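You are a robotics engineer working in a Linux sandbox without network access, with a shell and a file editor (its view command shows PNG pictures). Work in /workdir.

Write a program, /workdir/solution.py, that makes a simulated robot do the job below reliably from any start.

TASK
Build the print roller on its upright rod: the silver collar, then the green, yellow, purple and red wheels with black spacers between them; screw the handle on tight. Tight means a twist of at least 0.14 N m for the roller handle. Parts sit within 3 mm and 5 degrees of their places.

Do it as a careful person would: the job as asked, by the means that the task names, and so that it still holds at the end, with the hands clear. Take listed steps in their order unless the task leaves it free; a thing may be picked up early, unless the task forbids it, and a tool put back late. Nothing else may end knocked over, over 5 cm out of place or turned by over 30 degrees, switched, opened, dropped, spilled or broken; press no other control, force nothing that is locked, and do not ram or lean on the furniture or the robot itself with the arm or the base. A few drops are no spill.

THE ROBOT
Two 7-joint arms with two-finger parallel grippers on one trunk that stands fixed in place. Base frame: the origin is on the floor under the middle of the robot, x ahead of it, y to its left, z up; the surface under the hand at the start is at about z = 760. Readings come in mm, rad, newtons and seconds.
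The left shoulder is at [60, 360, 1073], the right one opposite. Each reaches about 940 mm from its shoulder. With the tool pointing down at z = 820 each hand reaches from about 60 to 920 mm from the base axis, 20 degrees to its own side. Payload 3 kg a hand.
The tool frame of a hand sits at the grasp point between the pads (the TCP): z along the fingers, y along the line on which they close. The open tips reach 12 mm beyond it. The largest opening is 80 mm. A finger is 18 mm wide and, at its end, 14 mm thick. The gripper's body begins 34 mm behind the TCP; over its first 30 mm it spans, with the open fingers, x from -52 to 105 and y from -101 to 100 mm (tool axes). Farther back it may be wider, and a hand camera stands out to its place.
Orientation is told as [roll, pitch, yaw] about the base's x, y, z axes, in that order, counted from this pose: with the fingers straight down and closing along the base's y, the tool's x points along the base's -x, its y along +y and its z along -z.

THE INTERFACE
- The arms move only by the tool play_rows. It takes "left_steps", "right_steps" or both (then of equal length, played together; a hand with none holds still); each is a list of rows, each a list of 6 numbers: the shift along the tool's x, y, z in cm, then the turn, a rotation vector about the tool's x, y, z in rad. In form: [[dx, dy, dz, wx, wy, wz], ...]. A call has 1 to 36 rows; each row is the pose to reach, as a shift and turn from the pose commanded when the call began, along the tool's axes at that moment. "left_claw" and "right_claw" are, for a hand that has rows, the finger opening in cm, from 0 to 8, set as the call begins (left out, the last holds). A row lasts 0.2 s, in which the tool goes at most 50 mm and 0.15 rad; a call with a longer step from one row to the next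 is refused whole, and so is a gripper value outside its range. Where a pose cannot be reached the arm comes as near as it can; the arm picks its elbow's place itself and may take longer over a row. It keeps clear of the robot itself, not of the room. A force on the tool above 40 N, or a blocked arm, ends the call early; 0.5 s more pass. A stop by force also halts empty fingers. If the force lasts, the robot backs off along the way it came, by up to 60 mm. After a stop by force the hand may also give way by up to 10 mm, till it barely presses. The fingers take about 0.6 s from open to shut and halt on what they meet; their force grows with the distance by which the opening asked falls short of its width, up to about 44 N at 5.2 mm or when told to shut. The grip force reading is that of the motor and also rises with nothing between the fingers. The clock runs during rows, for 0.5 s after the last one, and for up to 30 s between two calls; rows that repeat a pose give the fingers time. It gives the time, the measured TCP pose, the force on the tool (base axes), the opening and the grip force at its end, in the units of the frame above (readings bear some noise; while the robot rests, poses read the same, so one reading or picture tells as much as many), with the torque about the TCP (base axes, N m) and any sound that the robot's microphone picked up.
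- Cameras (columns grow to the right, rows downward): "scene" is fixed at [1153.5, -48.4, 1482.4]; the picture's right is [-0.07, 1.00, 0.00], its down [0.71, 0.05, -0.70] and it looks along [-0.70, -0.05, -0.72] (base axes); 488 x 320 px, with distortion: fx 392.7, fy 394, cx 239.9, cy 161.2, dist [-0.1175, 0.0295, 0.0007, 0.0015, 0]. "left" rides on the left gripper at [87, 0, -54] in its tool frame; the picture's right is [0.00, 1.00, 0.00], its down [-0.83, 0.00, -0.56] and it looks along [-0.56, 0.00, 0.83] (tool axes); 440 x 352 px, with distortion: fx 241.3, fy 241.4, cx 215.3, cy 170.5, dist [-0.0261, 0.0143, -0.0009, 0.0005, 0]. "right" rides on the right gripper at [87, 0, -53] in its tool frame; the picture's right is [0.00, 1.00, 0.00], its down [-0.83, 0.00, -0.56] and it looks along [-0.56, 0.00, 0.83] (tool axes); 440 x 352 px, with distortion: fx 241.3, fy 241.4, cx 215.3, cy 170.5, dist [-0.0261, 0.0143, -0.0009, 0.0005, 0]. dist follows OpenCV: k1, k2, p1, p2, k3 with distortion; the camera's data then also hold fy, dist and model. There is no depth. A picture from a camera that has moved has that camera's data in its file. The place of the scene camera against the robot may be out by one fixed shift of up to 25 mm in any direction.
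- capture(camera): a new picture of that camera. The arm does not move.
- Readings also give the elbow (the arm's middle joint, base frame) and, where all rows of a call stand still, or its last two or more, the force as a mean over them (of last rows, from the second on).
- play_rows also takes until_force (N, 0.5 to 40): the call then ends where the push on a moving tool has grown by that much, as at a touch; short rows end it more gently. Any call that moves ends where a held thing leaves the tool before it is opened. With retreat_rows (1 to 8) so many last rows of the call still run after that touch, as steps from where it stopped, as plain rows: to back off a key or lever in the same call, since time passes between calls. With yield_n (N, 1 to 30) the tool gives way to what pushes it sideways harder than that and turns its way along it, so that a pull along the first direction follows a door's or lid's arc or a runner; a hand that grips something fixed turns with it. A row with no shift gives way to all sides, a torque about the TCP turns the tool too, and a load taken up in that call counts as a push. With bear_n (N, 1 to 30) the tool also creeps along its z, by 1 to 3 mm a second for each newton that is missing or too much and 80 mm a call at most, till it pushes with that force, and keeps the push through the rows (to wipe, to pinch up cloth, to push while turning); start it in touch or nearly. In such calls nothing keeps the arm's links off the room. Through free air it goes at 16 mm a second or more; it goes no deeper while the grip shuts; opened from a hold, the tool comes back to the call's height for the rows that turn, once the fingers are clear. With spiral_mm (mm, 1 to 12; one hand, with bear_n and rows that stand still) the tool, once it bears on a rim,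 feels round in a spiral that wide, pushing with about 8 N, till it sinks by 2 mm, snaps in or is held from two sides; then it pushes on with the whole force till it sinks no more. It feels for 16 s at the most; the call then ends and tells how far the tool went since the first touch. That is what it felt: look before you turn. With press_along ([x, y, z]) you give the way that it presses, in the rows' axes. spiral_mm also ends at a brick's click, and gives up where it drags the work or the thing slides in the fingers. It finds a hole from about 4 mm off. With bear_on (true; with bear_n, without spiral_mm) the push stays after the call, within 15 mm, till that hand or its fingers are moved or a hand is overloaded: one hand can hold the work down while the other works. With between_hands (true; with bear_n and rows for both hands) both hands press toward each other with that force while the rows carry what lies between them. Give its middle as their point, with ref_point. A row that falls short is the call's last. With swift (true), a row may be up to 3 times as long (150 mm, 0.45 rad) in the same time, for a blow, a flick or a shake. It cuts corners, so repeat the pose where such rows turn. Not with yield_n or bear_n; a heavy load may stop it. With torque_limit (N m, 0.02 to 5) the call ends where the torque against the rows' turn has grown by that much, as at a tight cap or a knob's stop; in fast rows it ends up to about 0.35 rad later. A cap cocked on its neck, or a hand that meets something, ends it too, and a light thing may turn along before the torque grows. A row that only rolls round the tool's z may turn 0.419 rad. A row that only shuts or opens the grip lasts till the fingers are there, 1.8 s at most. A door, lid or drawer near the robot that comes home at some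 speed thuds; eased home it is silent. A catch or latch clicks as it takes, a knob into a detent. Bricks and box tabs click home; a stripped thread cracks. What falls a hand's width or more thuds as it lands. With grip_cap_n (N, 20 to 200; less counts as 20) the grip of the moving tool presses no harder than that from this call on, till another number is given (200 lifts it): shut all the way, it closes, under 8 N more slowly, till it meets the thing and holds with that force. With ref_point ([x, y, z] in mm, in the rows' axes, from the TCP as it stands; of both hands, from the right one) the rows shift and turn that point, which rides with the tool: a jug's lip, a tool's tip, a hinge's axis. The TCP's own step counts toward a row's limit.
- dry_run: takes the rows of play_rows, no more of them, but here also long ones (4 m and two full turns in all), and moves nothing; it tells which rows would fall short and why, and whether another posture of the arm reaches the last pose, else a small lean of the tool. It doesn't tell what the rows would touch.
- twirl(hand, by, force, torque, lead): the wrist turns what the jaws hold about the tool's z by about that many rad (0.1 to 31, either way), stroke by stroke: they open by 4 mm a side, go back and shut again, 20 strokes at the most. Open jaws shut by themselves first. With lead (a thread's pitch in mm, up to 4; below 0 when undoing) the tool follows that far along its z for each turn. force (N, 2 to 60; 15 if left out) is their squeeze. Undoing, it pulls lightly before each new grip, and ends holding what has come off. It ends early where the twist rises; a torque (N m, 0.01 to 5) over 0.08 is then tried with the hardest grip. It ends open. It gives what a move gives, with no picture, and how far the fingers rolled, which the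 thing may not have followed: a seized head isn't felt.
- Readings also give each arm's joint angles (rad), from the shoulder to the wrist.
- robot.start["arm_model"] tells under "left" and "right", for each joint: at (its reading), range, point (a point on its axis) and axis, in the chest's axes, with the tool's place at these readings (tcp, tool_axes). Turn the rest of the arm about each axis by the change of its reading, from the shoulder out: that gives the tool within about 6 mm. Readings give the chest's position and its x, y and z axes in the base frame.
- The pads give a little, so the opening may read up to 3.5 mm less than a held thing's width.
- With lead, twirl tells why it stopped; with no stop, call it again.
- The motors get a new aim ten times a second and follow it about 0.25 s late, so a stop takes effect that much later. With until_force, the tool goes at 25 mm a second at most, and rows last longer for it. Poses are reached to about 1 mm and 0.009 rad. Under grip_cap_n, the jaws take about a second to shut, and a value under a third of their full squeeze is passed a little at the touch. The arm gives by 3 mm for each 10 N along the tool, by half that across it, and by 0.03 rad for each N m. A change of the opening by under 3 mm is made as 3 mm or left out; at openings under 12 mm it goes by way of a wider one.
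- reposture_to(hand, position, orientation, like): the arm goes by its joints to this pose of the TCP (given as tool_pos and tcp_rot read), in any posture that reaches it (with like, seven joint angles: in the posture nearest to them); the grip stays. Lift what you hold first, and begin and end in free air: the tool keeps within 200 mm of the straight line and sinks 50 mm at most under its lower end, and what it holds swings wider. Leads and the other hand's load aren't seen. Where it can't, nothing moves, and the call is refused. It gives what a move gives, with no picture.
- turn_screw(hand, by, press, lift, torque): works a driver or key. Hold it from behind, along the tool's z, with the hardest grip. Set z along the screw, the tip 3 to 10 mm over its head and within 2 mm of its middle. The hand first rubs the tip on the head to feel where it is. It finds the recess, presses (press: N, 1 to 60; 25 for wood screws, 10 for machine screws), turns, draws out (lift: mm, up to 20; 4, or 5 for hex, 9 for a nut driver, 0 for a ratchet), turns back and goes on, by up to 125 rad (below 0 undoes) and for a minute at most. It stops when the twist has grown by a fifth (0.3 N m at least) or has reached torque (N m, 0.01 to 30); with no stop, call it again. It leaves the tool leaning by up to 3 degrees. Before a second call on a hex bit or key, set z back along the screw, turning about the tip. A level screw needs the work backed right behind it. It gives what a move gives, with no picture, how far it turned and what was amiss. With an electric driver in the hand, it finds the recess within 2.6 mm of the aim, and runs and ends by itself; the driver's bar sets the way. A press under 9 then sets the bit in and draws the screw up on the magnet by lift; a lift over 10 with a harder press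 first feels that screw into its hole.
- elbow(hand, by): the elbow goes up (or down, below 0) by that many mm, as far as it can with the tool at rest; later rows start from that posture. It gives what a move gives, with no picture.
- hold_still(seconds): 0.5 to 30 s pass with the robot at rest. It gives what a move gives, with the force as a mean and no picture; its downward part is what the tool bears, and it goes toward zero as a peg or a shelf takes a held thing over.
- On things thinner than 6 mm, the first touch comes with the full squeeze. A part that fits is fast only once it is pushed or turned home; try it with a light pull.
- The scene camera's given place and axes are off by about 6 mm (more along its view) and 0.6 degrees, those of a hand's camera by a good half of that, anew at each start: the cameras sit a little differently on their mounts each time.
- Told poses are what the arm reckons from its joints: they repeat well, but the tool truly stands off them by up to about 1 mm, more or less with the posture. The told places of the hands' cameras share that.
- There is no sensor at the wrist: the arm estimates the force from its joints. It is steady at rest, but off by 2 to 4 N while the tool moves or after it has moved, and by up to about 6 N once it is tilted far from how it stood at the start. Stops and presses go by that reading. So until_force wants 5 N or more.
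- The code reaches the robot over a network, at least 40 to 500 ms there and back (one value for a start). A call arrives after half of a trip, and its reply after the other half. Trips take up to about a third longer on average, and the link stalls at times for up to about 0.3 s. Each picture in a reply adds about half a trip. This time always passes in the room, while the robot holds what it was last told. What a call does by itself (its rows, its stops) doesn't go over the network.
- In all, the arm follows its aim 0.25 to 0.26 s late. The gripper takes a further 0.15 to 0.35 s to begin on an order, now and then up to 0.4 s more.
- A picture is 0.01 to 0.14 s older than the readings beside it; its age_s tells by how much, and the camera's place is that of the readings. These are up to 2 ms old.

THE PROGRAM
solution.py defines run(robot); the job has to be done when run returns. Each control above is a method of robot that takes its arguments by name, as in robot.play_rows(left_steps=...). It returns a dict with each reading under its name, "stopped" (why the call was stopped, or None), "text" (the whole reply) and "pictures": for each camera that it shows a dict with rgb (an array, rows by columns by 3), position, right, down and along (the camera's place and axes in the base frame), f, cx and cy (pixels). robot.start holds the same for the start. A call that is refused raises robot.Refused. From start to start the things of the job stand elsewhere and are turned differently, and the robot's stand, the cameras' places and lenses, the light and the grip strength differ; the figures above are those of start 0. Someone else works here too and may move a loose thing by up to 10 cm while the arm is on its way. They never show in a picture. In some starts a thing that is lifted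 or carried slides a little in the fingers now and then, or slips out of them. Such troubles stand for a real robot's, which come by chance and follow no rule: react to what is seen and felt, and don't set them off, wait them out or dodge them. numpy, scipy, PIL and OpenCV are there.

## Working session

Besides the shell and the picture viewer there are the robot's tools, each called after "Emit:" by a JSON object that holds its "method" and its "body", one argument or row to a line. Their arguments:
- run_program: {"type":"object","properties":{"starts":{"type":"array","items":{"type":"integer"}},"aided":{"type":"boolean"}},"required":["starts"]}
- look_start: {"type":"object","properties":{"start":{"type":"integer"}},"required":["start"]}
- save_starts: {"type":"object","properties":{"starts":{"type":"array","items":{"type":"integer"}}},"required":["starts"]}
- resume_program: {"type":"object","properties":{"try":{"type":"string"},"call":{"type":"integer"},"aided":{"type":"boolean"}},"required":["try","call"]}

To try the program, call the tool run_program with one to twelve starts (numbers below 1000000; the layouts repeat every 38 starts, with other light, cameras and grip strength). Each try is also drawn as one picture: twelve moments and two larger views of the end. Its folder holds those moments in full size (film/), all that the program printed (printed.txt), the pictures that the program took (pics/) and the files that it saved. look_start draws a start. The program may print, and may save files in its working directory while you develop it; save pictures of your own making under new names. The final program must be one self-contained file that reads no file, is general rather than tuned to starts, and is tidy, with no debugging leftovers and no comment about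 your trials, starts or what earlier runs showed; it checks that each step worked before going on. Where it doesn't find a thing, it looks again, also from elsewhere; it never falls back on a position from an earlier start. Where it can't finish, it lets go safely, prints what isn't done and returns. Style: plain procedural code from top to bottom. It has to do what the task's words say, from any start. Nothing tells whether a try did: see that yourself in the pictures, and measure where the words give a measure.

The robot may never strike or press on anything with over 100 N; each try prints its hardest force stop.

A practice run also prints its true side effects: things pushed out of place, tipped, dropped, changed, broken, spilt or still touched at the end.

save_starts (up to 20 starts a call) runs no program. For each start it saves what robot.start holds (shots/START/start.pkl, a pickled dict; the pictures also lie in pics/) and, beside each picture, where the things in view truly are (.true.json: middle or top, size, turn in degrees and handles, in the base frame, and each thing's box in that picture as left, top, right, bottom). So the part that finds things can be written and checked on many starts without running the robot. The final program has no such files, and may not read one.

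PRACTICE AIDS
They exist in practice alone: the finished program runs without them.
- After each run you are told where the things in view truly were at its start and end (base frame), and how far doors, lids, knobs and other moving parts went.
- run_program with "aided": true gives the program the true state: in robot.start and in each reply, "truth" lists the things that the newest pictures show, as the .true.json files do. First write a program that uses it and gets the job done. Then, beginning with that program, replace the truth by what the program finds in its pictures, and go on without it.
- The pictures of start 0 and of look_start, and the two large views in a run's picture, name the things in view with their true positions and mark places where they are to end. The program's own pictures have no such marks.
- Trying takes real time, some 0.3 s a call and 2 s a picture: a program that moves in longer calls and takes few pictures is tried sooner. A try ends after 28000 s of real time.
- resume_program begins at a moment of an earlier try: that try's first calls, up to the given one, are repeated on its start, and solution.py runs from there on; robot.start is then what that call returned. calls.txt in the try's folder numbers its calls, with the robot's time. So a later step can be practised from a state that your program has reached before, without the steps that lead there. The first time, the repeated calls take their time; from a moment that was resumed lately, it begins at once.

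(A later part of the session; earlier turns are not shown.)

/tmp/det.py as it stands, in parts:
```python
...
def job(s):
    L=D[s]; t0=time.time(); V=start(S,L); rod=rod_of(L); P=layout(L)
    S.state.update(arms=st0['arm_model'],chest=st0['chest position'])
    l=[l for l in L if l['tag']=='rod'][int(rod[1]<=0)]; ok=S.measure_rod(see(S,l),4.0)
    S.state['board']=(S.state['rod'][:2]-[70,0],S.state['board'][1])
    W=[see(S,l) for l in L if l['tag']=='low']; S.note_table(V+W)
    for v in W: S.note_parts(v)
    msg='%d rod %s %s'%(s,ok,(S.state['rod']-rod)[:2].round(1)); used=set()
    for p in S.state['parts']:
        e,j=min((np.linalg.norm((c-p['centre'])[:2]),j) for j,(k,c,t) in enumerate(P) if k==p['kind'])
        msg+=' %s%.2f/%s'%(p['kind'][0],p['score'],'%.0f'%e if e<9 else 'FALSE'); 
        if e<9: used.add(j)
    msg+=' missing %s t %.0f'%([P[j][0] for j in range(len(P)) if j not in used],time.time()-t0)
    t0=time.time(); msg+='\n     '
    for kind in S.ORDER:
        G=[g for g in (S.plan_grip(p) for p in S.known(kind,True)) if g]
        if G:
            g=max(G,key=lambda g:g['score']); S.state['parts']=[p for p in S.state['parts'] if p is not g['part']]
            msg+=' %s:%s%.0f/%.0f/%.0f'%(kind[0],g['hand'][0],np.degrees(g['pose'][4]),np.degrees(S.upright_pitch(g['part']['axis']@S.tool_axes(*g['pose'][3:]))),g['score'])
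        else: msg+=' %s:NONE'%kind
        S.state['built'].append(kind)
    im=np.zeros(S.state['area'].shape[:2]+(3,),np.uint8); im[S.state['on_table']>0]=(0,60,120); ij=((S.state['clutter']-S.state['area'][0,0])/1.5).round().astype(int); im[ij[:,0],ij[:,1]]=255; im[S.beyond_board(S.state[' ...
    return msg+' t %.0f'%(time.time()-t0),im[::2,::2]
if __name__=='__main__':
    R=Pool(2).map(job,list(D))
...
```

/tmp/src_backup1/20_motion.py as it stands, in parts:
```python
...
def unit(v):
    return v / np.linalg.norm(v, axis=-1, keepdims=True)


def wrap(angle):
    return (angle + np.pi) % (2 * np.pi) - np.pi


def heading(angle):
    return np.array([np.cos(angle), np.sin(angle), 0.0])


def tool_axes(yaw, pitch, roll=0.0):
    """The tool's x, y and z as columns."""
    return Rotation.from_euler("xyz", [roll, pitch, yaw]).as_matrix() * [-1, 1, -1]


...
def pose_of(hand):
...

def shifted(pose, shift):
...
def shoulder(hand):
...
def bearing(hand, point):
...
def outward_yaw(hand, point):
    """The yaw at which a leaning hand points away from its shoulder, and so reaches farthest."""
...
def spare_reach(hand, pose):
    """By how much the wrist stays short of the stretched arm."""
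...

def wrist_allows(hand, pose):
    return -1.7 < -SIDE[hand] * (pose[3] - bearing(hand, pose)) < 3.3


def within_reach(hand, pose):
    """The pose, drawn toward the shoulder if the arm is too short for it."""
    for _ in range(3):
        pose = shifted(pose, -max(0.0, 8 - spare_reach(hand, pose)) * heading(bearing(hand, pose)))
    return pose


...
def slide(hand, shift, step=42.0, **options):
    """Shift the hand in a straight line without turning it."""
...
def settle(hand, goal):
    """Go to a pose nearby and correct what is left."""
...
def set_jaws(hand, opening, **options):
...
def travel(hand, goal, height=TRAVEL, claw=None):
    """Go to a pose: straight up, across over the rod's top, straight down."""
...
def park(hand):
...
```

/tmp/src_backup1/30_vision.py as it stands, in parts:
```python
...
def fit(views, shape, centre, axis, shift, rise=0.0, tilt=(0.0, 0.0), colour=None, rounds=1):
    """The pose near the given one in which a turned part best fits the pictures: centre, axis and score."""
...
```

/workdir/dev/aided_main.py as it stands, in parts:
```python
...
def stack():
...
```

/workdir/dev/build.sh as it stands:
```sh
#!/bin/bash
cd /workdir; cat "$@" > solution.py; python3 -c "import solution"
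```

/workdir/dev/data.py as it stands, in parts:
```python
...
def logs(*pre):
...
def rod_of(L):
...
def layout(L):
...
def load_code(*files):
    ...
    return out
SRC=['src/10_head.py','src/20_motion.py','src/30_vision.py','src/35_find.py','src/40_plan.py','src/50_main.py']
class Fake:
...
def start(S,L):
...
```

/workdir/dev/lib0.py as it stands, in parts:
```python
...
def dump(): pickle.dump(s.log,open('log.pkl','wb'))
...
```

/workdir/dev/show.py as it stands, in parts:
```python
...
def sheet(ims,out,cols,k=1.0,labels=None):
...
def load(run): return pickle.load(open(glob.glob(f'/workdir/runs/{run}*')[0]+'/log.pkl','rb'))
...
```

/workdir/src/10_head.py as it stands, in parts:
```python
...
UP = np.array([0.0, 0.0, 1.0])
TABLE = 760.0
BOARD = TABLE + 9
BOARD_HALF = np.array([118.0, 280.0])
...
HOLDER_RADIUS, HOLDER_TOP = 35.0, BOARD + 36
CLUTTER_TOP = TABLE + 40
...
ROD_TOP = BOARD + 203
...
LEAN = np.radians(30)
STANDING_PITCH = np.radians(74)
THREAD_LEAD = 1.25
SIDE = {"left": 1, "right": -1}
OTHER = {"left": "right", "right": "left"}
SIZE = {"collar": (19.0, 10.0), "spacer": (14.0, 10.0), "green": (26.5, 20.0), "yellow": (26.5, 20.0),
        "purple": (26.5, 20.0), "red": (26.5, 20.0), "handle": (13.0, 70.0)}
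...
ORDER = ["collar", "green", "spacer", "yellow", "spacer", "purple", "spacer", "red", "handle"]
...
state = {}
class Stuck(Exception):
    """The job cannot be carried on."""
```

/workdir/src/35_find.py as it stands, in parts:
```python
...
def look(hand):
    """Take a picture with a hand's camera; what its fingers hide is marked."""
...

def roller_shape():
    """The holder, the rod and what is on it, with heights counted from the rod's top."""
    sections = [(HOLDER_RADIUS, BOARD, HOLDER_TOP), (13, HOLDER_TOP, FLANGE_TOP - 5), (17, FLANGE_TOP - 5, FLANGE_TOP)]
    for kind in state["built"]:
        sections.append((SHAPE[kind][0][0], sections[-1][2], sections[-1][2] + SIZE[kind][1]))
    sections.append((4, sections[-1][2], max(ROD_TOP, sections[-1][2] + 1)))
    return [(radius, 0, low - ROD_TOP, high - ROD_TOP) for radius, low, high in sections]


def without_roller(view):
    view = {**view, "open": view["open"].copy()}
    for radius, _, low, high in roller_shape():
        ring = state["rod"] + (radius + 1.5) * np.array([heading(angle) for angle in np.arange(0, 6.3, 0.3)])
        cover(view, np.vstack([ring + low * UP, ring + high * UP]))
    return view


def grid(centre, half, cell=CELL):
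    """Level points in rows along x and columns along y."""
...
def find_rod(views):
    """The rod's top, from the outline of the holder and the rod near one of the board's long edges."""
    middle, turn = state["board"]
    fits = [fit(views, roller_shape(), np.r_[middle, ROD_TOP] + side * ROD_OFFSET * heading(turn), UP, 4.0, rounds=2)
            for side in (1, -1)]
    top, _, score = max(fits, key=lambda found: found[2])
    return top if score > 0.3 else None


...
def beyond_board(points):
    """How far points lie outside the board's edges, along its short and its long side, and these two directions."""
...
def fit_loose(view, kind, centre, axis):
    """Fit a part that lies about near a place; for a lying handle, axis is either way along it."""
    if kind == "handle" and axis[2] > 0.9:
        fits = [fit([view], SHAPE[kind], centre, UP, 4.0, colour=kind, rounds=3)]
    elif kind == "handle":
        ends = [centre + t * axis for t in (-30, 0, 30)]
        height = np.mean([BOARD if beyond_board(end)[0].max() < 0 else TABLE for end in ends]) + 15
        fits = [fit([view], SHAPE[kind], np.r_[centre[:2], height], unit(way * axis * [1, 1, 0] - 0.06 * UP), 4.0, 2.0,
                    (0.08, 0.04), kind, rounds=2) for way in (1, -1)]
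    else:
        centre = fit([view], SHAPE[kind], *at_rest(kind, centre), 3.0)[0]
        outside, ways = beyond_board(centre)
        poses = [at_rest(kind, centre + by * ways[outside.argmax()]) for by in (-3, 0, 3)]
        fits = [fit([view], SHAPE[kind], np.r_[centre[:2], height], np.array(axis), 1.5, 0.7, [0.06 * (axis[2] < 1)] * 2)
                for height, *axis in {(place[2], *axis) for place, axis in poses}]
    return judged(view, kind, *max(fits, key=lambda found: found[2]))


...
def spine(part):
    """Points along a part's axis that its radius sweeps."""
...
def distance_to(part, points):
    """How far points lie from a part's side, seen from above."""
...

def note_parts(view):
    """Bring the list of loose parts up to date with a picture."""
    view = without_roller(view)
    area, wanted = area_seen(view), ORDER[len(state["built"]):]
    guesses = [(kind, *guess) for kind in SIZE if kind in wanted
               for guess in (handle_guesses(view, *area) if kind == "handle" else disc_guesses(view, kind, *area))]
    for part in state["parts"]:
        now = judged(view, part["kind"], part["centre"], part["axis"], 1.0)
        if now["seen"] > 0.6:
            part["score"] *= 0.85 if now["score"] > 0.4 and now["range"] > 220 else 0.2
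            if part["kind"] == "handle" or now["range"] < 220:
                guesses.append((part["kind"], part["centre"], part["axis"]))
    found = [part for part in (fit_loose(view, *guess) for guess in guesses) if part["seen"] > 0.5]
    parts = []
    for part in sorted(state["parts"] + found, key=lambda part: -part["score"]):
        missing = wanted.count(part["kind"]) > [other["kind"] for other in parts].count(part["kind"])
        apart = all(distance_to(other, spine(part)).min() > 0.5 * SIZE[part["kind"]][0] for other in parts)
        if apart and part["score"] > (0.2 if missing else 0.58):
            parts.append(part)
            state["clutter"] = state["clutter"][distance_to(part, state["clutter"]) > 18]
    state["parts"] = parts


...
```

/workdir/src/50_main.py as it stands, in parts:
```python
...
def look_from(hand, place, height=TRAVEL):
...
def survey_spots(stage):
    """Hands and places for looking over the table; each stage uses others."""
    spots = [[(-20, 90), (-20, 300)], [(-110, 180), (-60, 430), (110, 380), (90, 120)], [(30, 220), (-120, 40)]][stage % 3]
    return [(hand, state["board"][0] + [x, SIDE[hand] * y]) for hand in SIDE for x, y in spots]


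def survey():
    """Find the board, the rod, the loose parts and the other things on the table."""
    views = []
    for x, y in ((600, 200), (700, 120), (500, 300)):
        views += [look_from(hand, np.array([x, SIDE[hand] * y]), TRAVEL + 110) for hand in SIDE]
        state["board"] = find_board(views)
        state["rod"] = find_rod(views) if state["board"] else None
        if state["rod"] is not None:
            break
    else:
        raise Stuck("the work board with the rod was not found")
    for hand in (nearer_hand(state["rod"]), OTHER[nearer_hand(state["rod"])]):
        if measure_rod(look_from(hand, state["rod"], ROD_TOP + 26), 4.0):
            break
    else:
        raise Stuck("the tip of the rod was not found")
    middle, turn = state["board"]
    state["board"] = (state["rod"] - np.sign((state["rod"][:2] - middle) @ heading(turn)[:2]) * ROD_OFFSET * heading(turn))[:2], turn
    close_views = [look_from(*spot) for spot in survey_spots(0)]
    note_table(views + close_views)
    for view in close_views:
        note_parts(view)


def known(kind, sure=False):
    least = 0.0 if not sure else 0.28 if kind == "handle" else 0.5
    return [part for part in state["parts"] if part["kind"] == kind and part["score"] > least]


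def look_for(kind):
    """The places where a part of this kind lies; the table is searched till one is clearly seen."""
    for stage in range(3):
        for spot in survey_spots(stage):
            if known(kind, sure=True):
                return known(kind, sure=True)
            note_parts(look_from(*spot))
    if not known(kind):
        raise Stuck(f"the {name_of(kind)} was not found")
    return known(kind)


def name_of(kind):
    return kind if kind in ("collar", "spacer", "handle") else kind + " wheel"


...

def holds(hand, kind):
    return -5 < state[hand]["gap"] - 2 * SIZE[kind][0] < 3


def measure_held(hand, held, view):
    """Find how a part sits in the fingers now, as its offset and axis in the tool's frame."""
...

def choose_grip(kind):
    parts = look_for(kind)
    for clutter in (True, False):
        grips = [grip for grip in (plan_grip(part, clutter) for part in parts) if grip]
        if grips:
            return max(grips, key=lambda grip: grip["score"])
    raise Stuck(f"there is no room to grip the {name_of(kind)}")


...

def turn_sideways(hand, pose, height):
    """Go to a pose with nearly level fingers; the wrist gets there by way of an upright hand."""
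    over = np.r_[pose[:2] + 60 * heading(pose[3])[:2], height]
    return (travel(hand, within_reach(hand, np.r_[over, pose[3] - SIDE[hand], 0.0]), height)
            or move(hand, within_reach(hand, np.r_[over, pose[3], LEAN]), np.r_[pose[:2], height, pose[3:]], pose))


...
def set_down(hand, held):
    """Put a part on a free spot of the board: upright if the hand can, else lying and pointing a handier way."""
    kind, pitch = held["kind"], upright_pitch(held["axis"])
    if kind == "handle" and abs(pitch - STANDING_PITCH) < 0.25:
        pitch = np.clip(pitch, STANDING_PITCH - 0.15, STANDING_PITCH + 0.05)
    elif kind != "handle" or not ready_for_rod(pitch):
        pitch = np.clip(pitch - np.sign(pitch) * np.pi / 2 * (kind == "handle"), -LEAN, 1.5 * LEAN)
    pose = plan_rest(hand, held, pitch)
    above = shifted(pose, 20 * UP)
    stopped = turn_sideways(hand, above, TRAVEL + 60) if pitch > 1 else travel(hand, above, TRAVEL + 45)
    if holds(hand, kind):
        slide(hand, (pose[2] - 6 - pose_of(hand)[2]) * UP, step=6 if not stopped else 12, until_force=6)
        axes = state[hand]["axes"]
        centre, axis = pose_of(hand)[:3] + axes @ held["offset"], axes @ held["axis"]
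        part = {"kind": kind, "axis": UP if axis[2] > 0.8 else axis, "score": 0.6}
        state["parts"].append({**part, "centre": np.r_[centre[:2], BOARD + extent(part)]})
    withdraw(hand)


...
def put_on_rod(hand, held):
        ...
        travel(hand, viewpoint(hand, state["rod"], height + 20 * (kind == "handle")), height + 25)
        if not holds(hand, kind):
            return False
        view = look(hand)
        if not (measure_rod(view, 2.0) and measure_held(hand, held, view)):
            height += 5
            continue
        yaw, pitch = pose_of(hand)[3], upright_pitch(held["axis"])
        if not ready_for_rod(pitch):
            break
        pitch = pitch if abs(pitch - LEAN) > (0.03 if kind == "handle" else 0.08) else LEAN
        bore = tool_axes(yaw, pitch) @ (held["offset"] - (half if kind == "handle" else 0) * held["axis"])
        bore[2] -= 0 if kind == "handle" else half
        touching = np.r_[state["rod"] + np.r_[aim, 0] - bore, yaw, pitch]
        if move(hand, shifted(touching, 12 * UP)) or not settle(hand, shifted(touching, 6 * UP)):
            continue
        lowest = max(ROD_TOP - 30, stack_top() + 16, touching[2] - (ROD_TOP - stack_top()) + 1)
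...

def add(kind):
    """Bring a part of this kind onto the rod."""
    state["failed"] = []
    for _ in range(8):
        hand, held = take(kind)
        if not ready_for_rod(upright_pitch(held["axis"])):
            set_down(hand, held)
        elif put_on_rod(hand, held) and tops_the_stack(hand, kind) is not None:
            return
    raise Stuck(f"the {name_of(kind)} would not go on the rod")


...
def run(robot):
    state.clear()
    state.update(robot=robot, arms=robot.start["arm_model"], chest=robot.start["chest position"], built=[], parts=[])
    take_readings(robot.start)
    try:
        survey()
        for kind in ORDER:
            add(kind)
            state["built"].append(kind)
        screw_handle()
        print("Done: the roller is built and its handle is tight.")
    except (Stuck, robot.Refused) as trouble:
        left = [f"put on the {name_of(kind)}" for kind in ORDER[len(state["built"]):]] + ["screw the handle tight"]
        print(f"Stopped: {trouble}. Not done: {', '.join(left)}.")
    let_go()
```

View /tmp/m1.png

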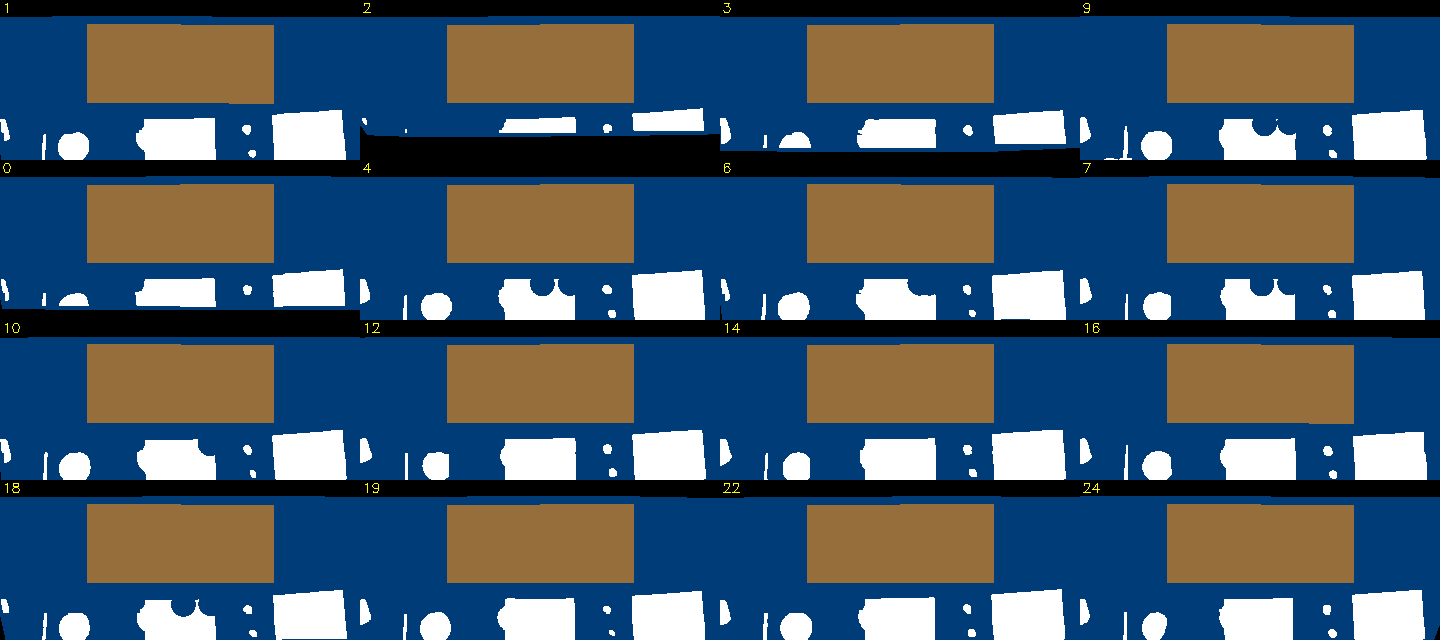

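```bash
cd /workdir; cat > /tmp/p1.py <<'E'
import sys,time,json; sys.path.insert(0,'/workdir/dev')
from data import *
S=load_code(*SRC); D=logs('016','017'); H=pickle.load(open('/tmp/handles.pkl','rb'))
ims=[]
for s in (9,6,16,19,3,24):
    L=D[s]; rod=rod_of(L); print(s,rod,[(k,(c-rod)[:2].astype(int).tolist(),t) for k,c,t in layout(L)],np.degrees(np.arctan2(H[s][1][1],H[s][1][0])).round())
    ims.append([l for l in L if l['tag']=='low'][0 if s in(9,16) else 2]['pic']['rgb'])
sheet(ims,'/tmp/m1.png',3,1,[9,6,16,19,3,24])
E
python3 /tmp/p1.py
```

```text
9 [645.  50. 870.] [('collar', [-72, -198], 0), ('spacer', [-110, 99], 0), ('spacer', [0, -278], 0), ('spacer', [54, -2], 31), ('handle', [-127, -249], 94), ('green', [0, -200], 0), ('purple', [0, -110], 0), ('red', [-29, 89], 0), ('yellow', [-5, 200], 0)] 76.0
6 [ 695. -100.  870.] [('collar', [-125, -194], 0), ('spacer', [-144, 213], 0), ('spacer', [-109, -63], 0), ('spacer', [-85, 189], 0), ('handle', [-97, 70], 94), ('green', [0, -200], 0), ('purple', [-18, -114], 0), ('red', [-21, 110], 0), ('yellow', [-16, 251], 0)] 49.0
16 [645.  50. 870.] [('collar', [-111, -175], 0), ('spacer', [-163, 21], 0), ('spacer', [-184, -137], 0), ('spacer', [-76, 50], 0), ('handle', [-130, -254], 90), ('green', [0, -200], 0), ('purple', [-2, -100], 0), ('red', [0, 67], 0), ('yellow', [-22, 271], 0)] 85.0
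19 [695. -50. 870.] [('collar', [-88, -193], 0), ('spacer', [-184, 167], 0), ('spacer', [-171, 32], 0), ('spacer', [57, 93], 25), ('handle', [-185, -178], 90), ('green', [-2, -178], 0), ('purple', [7, -91], 0), ('red', [-10, 110], 0), ('yellow', [14, 289], 16)] -22.0
3 [745. -50. 870.] [('collar', [-98, -180], 0), ('spacer', [-4, 152], 0), ('spacer', [-137, -13], 0), ('spacer', [-163, -100], 0), ('handle', [33, -346], 94), ('green', [0, -200], 0), ('purple', [14, -92], 0), ('red', [-12, 73], 0), ('yellow', [-3, 227], 0)] 56.0
24 [695. 100. 870.] [('collar', [-110, -195], 0), ('spacer', [-132, -101], 0), ('spacer', [-69, -73], 0), ('spacer', [-98, 79], 0), ('handle', [-118, -16], 94), ('green', [0, -200], 0), ('purple', [14, -97], 0), ('red', [-10, 110], 0), ('yellow', [9, 212], 0)] -66.0
```

View /tmp/m1.png

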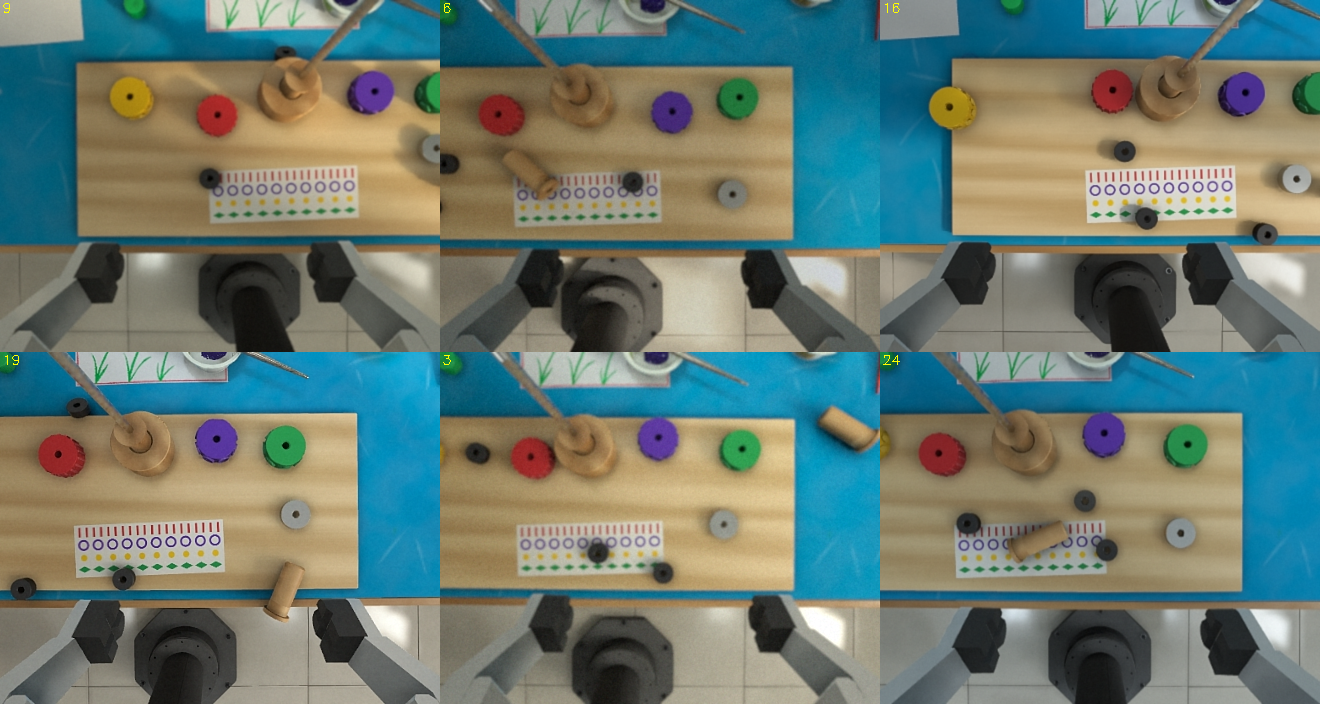

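```bash
cd /workdir; cat > src/40_plan.py <<'E'


# ---------------------------------------------------------------- planning grips

def box_points(x, y, z, spacing=7.0):
    lines = np.meshgrid(*[np.linspace(a, b, int((b - a) / spacing) + 2) for a, b in (x, y, z)], indexing="ij")
    on_face = np.any([np.isin(line, span) for line, span in zip(lines, (x, y, z))], axis=0)
    return np.stack([line[on_face] for line in lines], axis=1)


def finger_points(low, high):
    """The room that both fingers sweep between two openings, in the tool's frame."""
    one = np.vstack([box_points((-9, 9), (low / 2, high / 2 + 14), (-5, 12), 5),
                     box_points((-10, 10), (low / 2 + 6, high / 2 + 21), (-16, -12), 5),
                     box_points((-11, 11), (low / 2 + 8, high / 2 + 27), (-34, -24), 5)])
    return np.vstack([one, one * [1, -1, 1]])


BODY = np.vstack([box_points((-21, 21), (-102, 102), (-70, -34), 10), box_points((-30, 30), (-102, 102), (-115, -75), 15),
                  box_points((-52, -28), (-16, 16), (-78, -41)), box_points((73, 106), (-15, 15), (-83, -48)),
                  box_points((25, 75), (-5, 5), (-92, -70)), box_points((-48, 48), (-95, 95), (-170, -115), 20),
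                  box_points((-58, 58), (-58, 58), (-290, -170), 20)])


def extent(part):
    """How far a part reaches below, and above, its middle."""
    radius, length = SIZE[part["kind"]]
    upright = min(1.0, abs(part["axis"][2]))
    return length / 2 * upright + radius * np.sqrt(1 - upright ** 2)


def width_of(kind, axis):
    """What the fingers span of a part whose axis is given in the tool's frame."""
    return SIZE[kind][1] if abs(axis[1]) > 0.7 else 2 * SIZE[kind][0]


def obstacles(around, without, built, clutter=True):
    """Everything near a point, as layers: (height, map of the level distance to what is that high)."""
    corner = np.round(around[:2]) - 400
    heights = np.where(beyond_board(grid(corner + 400, (400, 400), 1))[0].max(2) < 0, BOARD, TABLE).astype(np.float32)
    posts = [(state["rod"], radius + 2 * (high > HOLDER_TOP - ROD_TOP), ROD_TOP + high) for radius, _, _, high in roller_shape(built)]
    posts += [(place, 1, CLUTTER_TOP) for place in state["clutter"] if clutter]
    posts += [(place, SIZE[part["kind"]][0] + 3 * (part["kind"] == "handle"), part["centre"][2] + extent(part) + 1)
              for part in state["parts"] if part is not without for place in spine(part)]
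    for place, radius, top in sorted(posts, key=lambda post: post[2]):
        cv2.circle(heights, np.round(place[1::-1] - corner[::-1]).astype(int), round(radius),
                   BOARD + 5 * np.ceil((top - BOARD - 1.5) / 5), -1)
    return corner, [(top, cv2.distanceTransform((heights < top).astype(np.uint8), cv2.DIST_L2, 5))
                    for top in np.unique(heights)]


def clearance(room, points, graze):
    """The least distance of the points from the obstacles. Height over table and board counts graze times."""
    corner, layers = room
    i, j = np.clip(np.round(points[:, :2] - corner).astype(int), 0, 799).T
    return min(np.maximum(distance[i, j] - 1, (points[:, 2] - top) * (graze if top <= BOARD else 1)).min()
               for top, distance in layers)


def hand_clearance(room, pose, fingers):
    axes = tool_axes(*pose[3:])
    return min(clearance(room, pose[:3] + fingers @ axes.T, 12), clearance(room, pose[:3] + BODY @ axes.T, 1.5))


def pad_contact(part, pose):
    """The length of the part's axis that lies between the pads."""
    length = SIZE[part["kind"]][1]
    line = part["centre"] + np.linspace(-0.45, 0.45, 40)[:, None] * length * part["axis"]
    x, _, z = ((line - pose[:3]) @ tool_axes(*pose[3:])).T
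    return 0.9 * length * np.mean((np.abs(x) < 8.5) & (z > -5) & (z < 11.5))


def upright_pitch(axis):
    """The pitch at which a held part stands upright, from its axis in the tool's frame; pi if there is none."""
    return np.arctan2(axis[0], -axis[2]) if abs(axis[1]) < 0.7 else np.pi


def ready_for_rod(axis):
    return abs(upright_pitch(axis) - LEAN) < 0.25


def tip_depth(pitch):
    return 12 * np.cos(pitch) + 9 * abs(np.sin(pitch))


def grip_poses(part):
    """Poses in which the pads lie on opposite sides of a part."""
    centre, axis = part["centre"], part["axis"]
    if part["kind"] == "handle" and axis[2] < 0.9:
        toward_tip = np.arctan2(-axis[1], -axis[0])
        ways = [(toward_tip, STANDING_PITCH - np.arccos(axis[2]), along) for along in (12, 20)]
        ways += [(toward_tip + quarter * np.pi / 2, pitch, along) for quarter in range(4) for pitch in PITCHES
                 for along in ([0] if quarter % 2 else [-12, 0, 12])]
        return [np.r_[centre[:2] + along * axis[:2], level + tip_depth(pitch), yaw, pitch] for yaw, pitch, along in ways
                for level in {centre[2] - 11, max(centre[2] - 11, BOARD + 1.5)}]
    lowest = centre[2] + 8 if part["kind"] == "handle" else max(centre[2] - 9, centre[2] - extent(part) + 1.2, TABLE + 1.2)
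    return [np.r_[centre[:2] + aside * heading(yaw)[:2], level + tip_depth(pitch), yaw, pitch]
            for yaw in np.radians(np.arange(-180, 180, 8)) if abs(heading(yaw + np.pi / 2) @ axis) < 0.25
            for pitch in PITCHES for level in {lowest, max(lowest, BOARD + 1.2)}
            for aside in ([0] if axis[2] > 0.99 else [-4, 0, 4])]


def reachable_yaw(hand, pose):
    """The pose with its yaw counted the way round that suits the wrist, or None if the arm cannot take it."""
    middle = bearing(hand, pose) - SIDE[hand] * 0.8
    pose = np.r_[pose[:3], middle + wrap(pose[3] - middle), pose[4]]
    return pose if abs(pose[3] - middle) < 2.5 and spare_reach(hand, pose) > 8 else None


def grip_merit(hand, pose, part):
    """How well a grip suits the arm, the part and what is to follow."""
    axis, here = part["axis"] @ tool_axes(*pose[3:]), pose_of(hand)
    onward = 8 - 12 * abs(upright_pitch(axis) - LEAN) if ready_for_rod(axis) else 0.0
    if part["kind"] == "handle" and abs(upright_pitch(axis) - STANDING_PITCH) < 0.01:
        onward = 12 - abs((pose[:3] - part["centre"]) @ part["axis"] - 12) / 3
    already_there = np.linalg.norm(here[:2] - pose[:2]) < 15 and np.abs(here[3:] - pose[3:]).max() < 0.2
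    failures = sum(other == hand and np.linalg.norm(tried[:2] - pose[:2]) < 10 and np.abs(tried[3:] - pose[3:]).max() < 0.25
                   for other, tried in state["failed"])
    return (onward + min(spare_reach(hand, pose), 60) / 15 + np.tanh(SIDE[hand] * pose[1] / 80)
            - abs(pose[3] - outward_yaw(hand, pose)) + min(pad_contact(part, pose), 8) - 12 * min(abs(axis[1]), 0.4)
            + 3 * already_there - 10 * failures)


def plan_grip(part, built, clutter=True):
    """The best way to take a part with so much of the roller built: a dict, or None."""
    room = obstacles(part["centre"], part, built, clutter)
    choices = [(hand, reachable_yaw(hand, pose)) for pose in grip_poses(part) if pad_contact(part, pose) > 3.5 for hand in SIDE]
    choices = [(grip_merit(hand, pose, part), hand, pose) for hand, pose in choices if pose is not None]
    best = None
    for merit, hand, pose in sorted(choices, key=lambda choice: -choice[0]):
        if best and merit + 20 < best["score"]:
            break
        width = width_of(part["kind"], part["axis"] @ tool_axes(*pose[3:]))
        for opening in {min(80, width + 20), width + 10}:
            clear = hand_clearance(room, pose, finger_points(width, opening))
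            score = merit + 6 * np.log(np.clip(clear, 0.1, 14)) + (opening - width) / 5
            if clear > 1.5 and (best is None or score > best["score"]):
                best = {"part": part, "hand": hand, "pose": pose, "opening": opening, "clear": clear, "score": score}
    return best


def sideways_yaw(hand, point):
    """The yaw at which a nearly level hand points across the table, as its wrist allows."""
    return bearing(hand, point) + SIDE[hand] * 2.3


def plan_rest(hand, held, pitch):
    """The pose in which a held part rests on the freest spot of the board; a lying handle points at the shoulder."""
    (middle, turn), kind = state["board"], held["kind"]
    corner, layers = room = obstacles(middle, None, state["built"])
    axis, width = tool_axes(0, pitch) @ held["axis"], width_of(kind, held["axis"])
    fingers, choices = finger_points(width, width + 20), []
    for x, y in grid(np.zeros(2), BOARD_HALF - 50, 20).reshape(-1, 2):
        spot = np.r_[middle, BOARD + extent({"kind": kind, "axis": axis})] + x * heading(turn) + y * heading(turn + np.pi / 2)
        yaw = sideways_yaw(hand, spot) if pitch > 1 else outward_yaw(hand, spot)
        if axis[2] < 0.7:
            yaw = bearing(hand, spot) - SIDE[hand] * 0.3 - np.arctan2(-axis[1], -axis[0])
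        pose = np.r_[spot - tool_axes(yaw, pitch) @ held["offset"], yaw, pitch]
        pose = pose if pitch > 1 else reachable_yaw(hand, pose)
        free = min(distance[tuple(np.int32(spot[:2] - corner))] for top, distance in layers if top > BOARD)
        if pose is not None and free > max(SIZE[kind][0], SIZE[kind][1] / 2) + 10 and spare_reach(hand, pose) > 15:
            clear = hand_clearance(room, shifted(pose, 5 * UP), fingers)
            choices.append((min(free, 130) + 8 * min(clear, 15) - 0.15 * abs(spot[1] - SIDE[hand] * 200) - 0.1 * abs(x), pose))
    if not choices:
        raise Stuck("there is no free spot on the board")
    return max(choices, key=lambda choice: choice[0])[1]
E
python3 - <<'E'
s=open('src/10_head.py').read()
s=s.replace("STANDING_PITCH =","PITCHES = np.radians([30, 15, 0, -12, -23])\nSTANDING_PITCH ="); open('src/10_head.py','w').write(s)
s=open('src/20_motion.py').read()
old=s[s.index('def wrist_allows'):s.index('def within_reach')]; s=s.replace(old,''); open('src/20_motion.py','w').write(s)
s=open('src/35_find.py').read()
s=s.replace('def roller_shape():','def roller_shape(built):').replace('for kind in state["built"]:\n        sections','for kind in built:\n        sections')
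s=s.replace('in roller_shape():','in roller_shape(state["built"]):').replace('fit(views, roller_shape(),','fit(views, roller_shape([]),')
s=s.replace('''        ends = [centre + t * axis for t in (-30, 0, 30)]
        height = np.mean([BOARD if beyond_board(end)[0].max() < 0 else TABLE for end in ends]) + 15
''','''        height = np.interp(beyond_board(centre)[0].max(), [0, 25], [BOARD + 14, TABLE + 15])
''')
s=s.replace('''            parts.append(part)
            state["clutter"] = state["clutter"][distance_to(part, state["clutter"]) > 18]
''','''            parts.append(part)
            if clearly_seen(part):
                state["clutter"] = state["clutter"][distance_to(part, state["clutter"]) > 18]
''')
s=s.replace('''def note_parts(view):''','''def clearly_seen(part):
    return part["score"] > (0.28 if part["kind"] == "handle" else 0.52)


def note_parts(view):''')
open('src/35_find.py','w').write(s)

s=open('src/50_main.py').read()
old=s[s.index('def known'):s.index('def name_of')]
new='''def look_for(kind):
    """The loose parts of a kind; the table is searched till one is clearly seen."""
    for spot in [*survey_spots(0), *survey_spots(1), *survey_spots(2), None]:
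        parts = [part for part in state["parts"] if part["kind"] == kind and (clearly_seen(part) or not spot)]
        if parts:
            return parts
        if spot:
            note_parts(look_from(*spot))
    raise Stuck(f"the {name_of(kind)} was not found")


'''
s=s.replace(old,new).replace("(-120, 40)]][stage % 3]","(-120, 40)]][stage]")
s=s.replace('''def holds(hand, kind):
    return -5 < state[hand]["gap"] - 2 * SIZE[kind][0] < 3
''','''def holds(hand, kind, axis=UP):
    return -5 < state[hand]["gap"] - width_of(kind, axis) < 3
''')
old=s[s.index('def choose_grip'):s.index('def turn_sideways')]
new='''def choose_grip(kind, near):
    parts = look_for(kind)
    if near is not None:
        parts = [min(parts, key=lambda part: np.linalg.norm(part["centre"] - near))]
    for clutter in (True, False):
        grips = [grip for grip in (plan_grip(part, state["built"], clutter) for part in parts) if grip]
        if grips:
            return max(grips, key=lambda grip: grip["score"])
    raise Stuck(f"there is no room to grip the {name_of(kind)}")


def take(kind, near=None):
    """Lift a loose part of this kind. Gives the hand and how the part sits in it."""
    looking = None
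    for _ in range(12):
        grip = choose_grip(kind, near)
        hand, pose, part = grip["hand"], grip["pose"], grip["part"]
        above = shifted(pose, 45 * UP)
        change = above - pose_of(hand)
        if looking != hand or np.linalg.norm(change[:3]) > 15 or np.abs(change[3:]).max() > 0.3:
            park(OTHER[hand])
            if travel(hand, above, claw=grip["opening"]):
                state["failed"].append((hand, pose))
            note_parts(look(hand))
            looking = hand
            continue
        looking = None
        if abs(state[hand]["gap"] - grip["opening"]) > 3:
            set_jaws(hand, grip["opening"])
        if settle(hand, shifted(pose, 25 * UP)):
            slide(hand, pose[:3] - pose_of(hand)[:3], step=12, until_force=7)
        if np.linalg.norm(pose[:3] - pose_of(hand)[:3]) < 3:
            set_jaws(hand, 0)
            offset, axis = np.array([part["centre"] - pose_of(hand)[:3], part["axis"]]) @ state[hand]["axes"]
            held = {"kind": kind, "offset": offset * [1, 0, 1], "axis": unit(axis * [1, abs(axis[1]) > 0.7, 1])}
            if holds(hand, kind, axis):
                slide(hand, 40 * UP)
            if holds(hand, kind, axis):
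                state["parts"] = [other for other in state["parts"] if other is not part]
                measure_held(hand, held, look(hand))
                return hand, held
            set_jaws(hand, grip["opening"])
        state["failed"].append((hand, pose))
        slide(hand, (above[2] - pose_of(hand)[2]) * UP)
    raise Stuck(f"the {name_of(kind)} could not be picked up")


'''
s=s.replace(old,new)
old=s[s.index('    kind, pitch = held["kind"], upright_pitch(held["axis"])\n    if kind == "handle" and abs'):s.index('    pose = plan_rest')]
new='''    kind, pitch = held["kind"], upright_pitch(held["axis"])
    if kind != "handle":
        pitch = np.clip(pitch, PITCHES[-1], 1.5 * LEAN)
    else:
        pitch = min(pitch, STANDING_PITCH + 0.05) if 0 < pitch < STANDING_PITCH + 0.15 else pose_of(hand)[4]
'''
s=s.replace(old,new)
s=s.replace('''    if holds(hand, kind):
        slide(hand, (pose[2] - 6''','''    if holds(hand, kind, held["axis"]):
        slide(hand, (pose[2] - 6''')
s=s.replace("if not ready_for_rod(pitch):",'if not ready_for_rod(held["axis"]):').replace('ready_for_rod(upright_pitch(held["axis"]))','ready_for_rod(held["axis"])')
s=s.replace('''def add(kind):
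    """Bring a part of this kind onto the rod."""
    state["failed"] = []
''','''def clear_the_way():
    """Move the discs that the growing stack would shut in to a freer spot."""
    for part in [part for part in state["parts"] if part["kind"] != "handle" and clearly_seen(part)]:
        later = plan_grip(part, ORDER[:len(ORDER) - 1 - ORDER[::-1].index(part["kind"])])
        if later is None or later["clear"] < 4:
            now = plan_grip(part, []) or plan_grip(part, [], clutter=False)
            if now and (later is None or now["clear"] > later["clear"] + 2):
                set_down(*take(part["kind"], part["centre"]))


def add(kind):
    """Bring a part of this kind onto the rod."""
    state["failed"] = []
''')
s=s.replace("        survey()\n","        survey()\n        clear_the_way()\n").replace("built=[], parts=[])","built=[], parts=[],\n                 failed=[])")
open('src/50_main.py','w').write(s)
s=open('/tmp/det.py').read()
old=s[s.index("    t0=time.time(); msg+="):s.index("    im=np.zeros")]
s=s.replace(old,'''    pickle.dump({k:v for k,v in S.state.items() if k not in('robot','area','on_table')},open('/tmp/state%d.pkl'%s,'wb'))\n''')
open('/tmp/det.py','w').write(s)
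E
cat > /tmp/pl.py <<'E'
import sys,time; sys.path.insert(0,'/workdir/dev')
from data import *
from multiprocessing import Pool
S=load_code(*SRC)
def d(g): return 'NONE' if not g else '%s%.0f/%.0f/c%.0f'%(g['hand'][0],np.degrees(g['pose'][4]),np.degrees(S.upright_pitch(g['part']['axis']@S.tool_axes(*g['pose'][3:]))),g['clear'])
def job(s):
    S.state.clear(); S.state.update(pickle.load(open('/tmp/state%d.pkl'%s,'rb'))); msg='%d'%s; t0=time.time(); O=S.ORDER
    for part in [p for p in S.state['parts'] if p['kind']!='handle']:
        later=S.plan_grip(part,O[:len(O)-1-O[::-1].index(part['kind'])])
        if later is None or later['clear']<4: msg+=' [%s later %s now %s noclutter %s]'%(part['kind'],d(later),d(S.plan_grip(part,[])),d(S.plan_grip(part,[],False)))
    for kind in O:
        G=[g for g in (S.plan_grip(p,S.state['built']) for p in S.state['parts'] if p['kind']==kind) if g]
        g=max(G,key=lambda g:g['score']) if G else None
        if g: S.state['parts']=[p for p in S.state['parts'] if p is not g['part']]
        if not g or g['clear']<8 or abs(g['pose'][4]-S.LEAN)>0.01: msg+=' %s:%s'%(kind[0],d(g))
        S.state['built'].append(kind)
    return msg+' t%.0f'%(time.time()-t0)
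if __name__=='__main__':
    for m in Pool(2).map(job,sorted(int(re.findall(r'\d+',f)[-1]) for f in glob.glob('/tmp/state*.pkl'))): print(m)
E
python3 /tmp/det.py | cut -c1-140; python3 /tmp/pl.py
```

```text
1 rod True [ 0.8 -0.3] g0.87/1 r0.82/2 s0.80/1 s0.79/2 y0.77/1 p0.75/2 s0.74/2 c0.73/1 h0.44/2 missing [] t 7 t 7
2 rod True [ 0.9 -0.1] g0.87/2 r0.84/0 c0.81/1 s0.80/1 s0.80/2 p0.76/2 y0.73/3 s0.65/2 h0.53/1 missing [] t 7 t 7
3 rod True [-0.1  0.1] g0.86/1 r0.82/1 y0.75/2 c0.74/2 s0.73/1 s0.70/1 p0.70/1 s0.66/2 h0.33/2 missing [] t 7 t 7
9 rod True [ 0.8 -0.1] g0.86/1 c0.84/1 r0.81/1 s0.78/1 y0.73/1 p0.71/2 s0.70/2 s0.69/2 h0.54/1 missing [] t 7 t 7
0 rod True [ 0.5 -0.2] g0.87/2 r0.85/2 s0.80/2 c0.79/2 p0.75/2 s0.73/0 s0.68/2 y0.63/3 h0.45/1 missing [] t 7 t 7
4 rod True [-0.6  0.5] g0.87/2 r0.81/2 s0.77/2 s0.77/1 s0.76/3 c0.74/1 p0.74/3 y0.73/0 h0.55/1 missing [] t 7 t 7
6 rod True [-0.6  0.7] g0.86/1 r0.80/2 s0.77/0 p0.74/1 s0.72/2 s0.71/1 y0.70/1 c0.69/2 h0.50/0 missing [] t 7 t 7
7 rod True [ 0.1 -0.3] g0.87/2 r0.81/1 s0.79/2 c0.74/1 p0.73/2 y0.72/1 s0.70/1 s0.70/2 h0.57/1 missing [] t 7 t 7
10 rod True [ 0.5 -0.5] g0.87/0 r0.83/1 c0.79/1 y0.76/2 s0.75/2 p0.75/1 s0.75/2 s0.70/1 h0.58/3 missing [] t 7 t 7
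12 rod True [ 0.2 -0.4] g0.87/0 r0.81/0 s0.77/1 c0.77/1 y0.76/1 p0.74/0 s0.72/1 s0.72/1 h0.51/3 missing [] t 8 t 8
14 rod True [ 0.2 -1. ] g0.86/1 r0.82/0 c0.74/1 p0.74/1 y0.72/1 s0.71/2 s0.66/2 s0.62/0 h0.39/1 missing [] t 8 t 8
16 rod True [ 0.7 -1.3] g0.87/1 r0.83/1 s0.77/0 s0.76/1 p0.75/1 y0.75/2 c0.71/1 s0.67/1 h0.57/2 missing [] t 8 t 8
18 rod True [0.4 0.7] g0.87/1 r0.83/1 y0.79/2 s0.75/2 c0.72/1 p0.72/2 s0.69/1 s0.69/2 h0.30/3 missing [] t 7 t 7
19 rod True [-0.3  0.8] g0.88/2 r0.82/2 c0.81/2 s0.80/3 p0.76/3 y0.76/2 s0.74/3 s0.70/2 h0.49/0 missing [] t 8 t 8
22 rod True [0.  0.5] g0.86/1 r0.80/2 c0.76/2 y0.74/1 p0.72/2 s0.66/2 s0.66/2 s0.62/2 h0.58/3 missing [] t 8 t 8
24 rod True [0.3 0.1] g0.86/2 r0.82/4 c0.78/1 s0.77/3 p0.74/3 y0.74/0 s0.74/2 s0.72/3 h0.42/2 missing [] t 7 t 7
0 s:l0/28/c14 s:r15/15/c11 t6
1 h:r-21/74/c36 t6
2 s:r0/0/c8 h:r-23/-118/c30 t4
3 p:r-12/-12/c14 r:r30/30/c4 h:r-12/-106/c24 t5
4 h:r-12/180/c23 t7
6 t6
7 h:r0/95/c32 t6
9 [spacer later NONE now l0/-25/c2 noclutter l0/-25/c2] c:r0/0/c14 s:NONE h:l-18/74/c36 t10
10 s:r0/32/c14 h:l-18/74/c9 t6
12 h:r-19/74/c43 t6
14 s:l-12/21/c7 h:r-21/74/c35 t7
16 r:l-23/-23/c8 h:l-19/74/c26 t6
18 y:l15/31/c14 s:r0/24/c14 h:r-19/74/c34 t6
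19 y:l15/28/c14 p:r30/30/c5 s:l0/25/c8 h:r-20/74/c35 t7
22 s:r-12/29/c4 h:r-21/74/c5 t6
24 t6
```

```bash
cd /workdir; cat > dev/shim.py <<'E'


# ---- development only
import pickle as _pk, time as _tm, sys as _sys, traceback as _tb
_F=None
def _p(*a):
    global _F
    _F=_F or open('dbg.txt','w'); print(*a,file=_F,flush=True)
def _where():
    f=_sys._getframe(2); n=[]
    while f:
        c=f.f_code.co_name
        if c[0] not in '_<' and c not in('play','move','look','run','f','w','travel') and f.f_globals is globals(): n.append(c)
        f=f.f_back
    return '<'.join(n[:3])
_r=lambda v,k=1:np.round(np.asarray(v,float),k).tolist()
class _Log:
    def __init__(s,robot):
        s.r=robot; s.Refused=robot.Refused; s.start=robot.start; s.log=[]; s.truth=robot.start.get('truth') or []; s.last=robot.start; s.n=0
    def _read(s,r): return {k:v for k,v in r.items() if k not in('pictures','truth','arm_model','text')}
    def __getattr__(s,name):
        def f(**kw):
            s.n+=1; tag=_where()
            r=getattr(s.r,name)(**kw)
            if name=='capture':
                s.truth=r.get('truth') or []
                c=kw['camera']; s.log.append(dict(tag=tag,n=s.n,cam=c,pic=dict(r['pictures'][c]),truth=r.get('truth'),read=s._read(s.last),
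                    state=_pk.dumps({k:v for k,v in state.items() if k not in('robot','area','on_table','reply')})))
                _p(' #%d pic%d'%(s.n,len(s.log)-1),c,tag)
            elif name!='dry_run':
                s.last=r
                h=kw.get('hand') or ('left' if 'left_steps' in kw else 'right')
                extra=[l[:150] for l in r['text'].split('\n') if l.split(':')[0] not in r or l.startswith(('fingers','strokes','sound'))]
                extra=[l for l in extra if not l.startswith('stopped')]
                _p('  #%d t%.0f'%(s.n,r['clock']),h[0],tag,r[h+'_tool_pos'],_r(r[h+'_tcp_rot'],2),'F',r[h+'_ft_force'],'Tz',r[h+'_wrist_torque'][2],'gap',r[h+'_finger_gap'],('STOP '+r['stopped'][:130]) if r['stopped'] else '',extra or '')
            return r
        return f
def _true(kind,p):
    T=[t for t in state['robot'].truth if t['name']=={'collar':'collar','spacer':'spacer ring','handle':'roller handle','rod':'roller rod'}.get(kind,'print wheel')]
    if not T: return 'no truth'
    t=min(T,key=lambda t:np.linalg.norm(np.array(t['centre'])-p)); return 'err %s tilt %s'%(_r(p-t['centre']),t['tilt'])
def _wrap(name,after):
    g=globals()[name]
    def w(*a,**k):
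        r=g(*a,**k); after(r,*a,**k); return r
    globals()[name]=w
_wrap('move',lambda r,h,*g,**k:r=='fell short' and _p('SHORT',h,_r(g[-1],2),_r(pose_of(h),2)))
_wrap('calibrate',lambda r,h,p:_p('CAL',h,_r(r,2),_r(state[h].get('mount',0))))
_wrap('measure_rod',lambda r,*a:_p('ROD',r,_r(state['rod']),_true('rod',state['rod']-[0,0,102])))
_wrap('note_parts',lambda r,v:_p('PARTS',' '.join('%s%.2f(%.0f,%.0f)'%(p['kind'][0],p['score'],*p['centre'][:2]) for p in state['parts'])))
_wrap('choose_grip',lambda g,*a:_p('GRIP',g['part']['kind'],g['hand'],_r(g['pose'],2),'clear %.1f score %.2f'%(g['clear'],g['part']['score']),_r(g['part']['axis'],2),_true(g['part']['kind'],g['part']['centre'])))
_wrap('measure_held',lambda r,h,held,v:_p('HELD',held['kind'],r,_r(held['offset']),'pitch %.0f'%np.degrees(upright_pitch(held['axis'])),'tilt %.0f'%np.degrees(np.arccos((state[h]['axes']@held['axis'])[2])),_true(held['kind'],pose_of(h)[:3]+state[h]['axes']@held['offset'])))
_wrap('tops_the_stack',lambda r,h,k:_p('TOP',k,r is not None and (_r(r),_true(k,r))))
_wrap('plan_rest',lambda r,*a:_p('REST',_r(r,2)))
_wrap('handle_middle',lambda r,h:_p('HANDLE',_r(r),_true('handle',r),[(t['name'],t['yaw'],t['foot_top_z']) for t in state['robot'].truth if t['name'] in('roller handle','roller rod')]))
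_wrap('turn_till_tight',lambda r,*a:_p('TURNED',r))
_run=run
def run(robot):
    robot=_Log(robot); t0=_tm.time()
    try: _run(robot)
    finally:
        _pk.dump(robot.log,open('log.pkl','wb')); print('real %.0f s, cpu %.0f s, %d pictures'%(_tm.time()-t0,_tm.process_time(),len(robot.log)))
E
dev/build.sh src/*.py dev/shim.py; python3 -m pyflakes solution.py 2>&1 | head
```

```text
python3.13: No module named pyflakes
```

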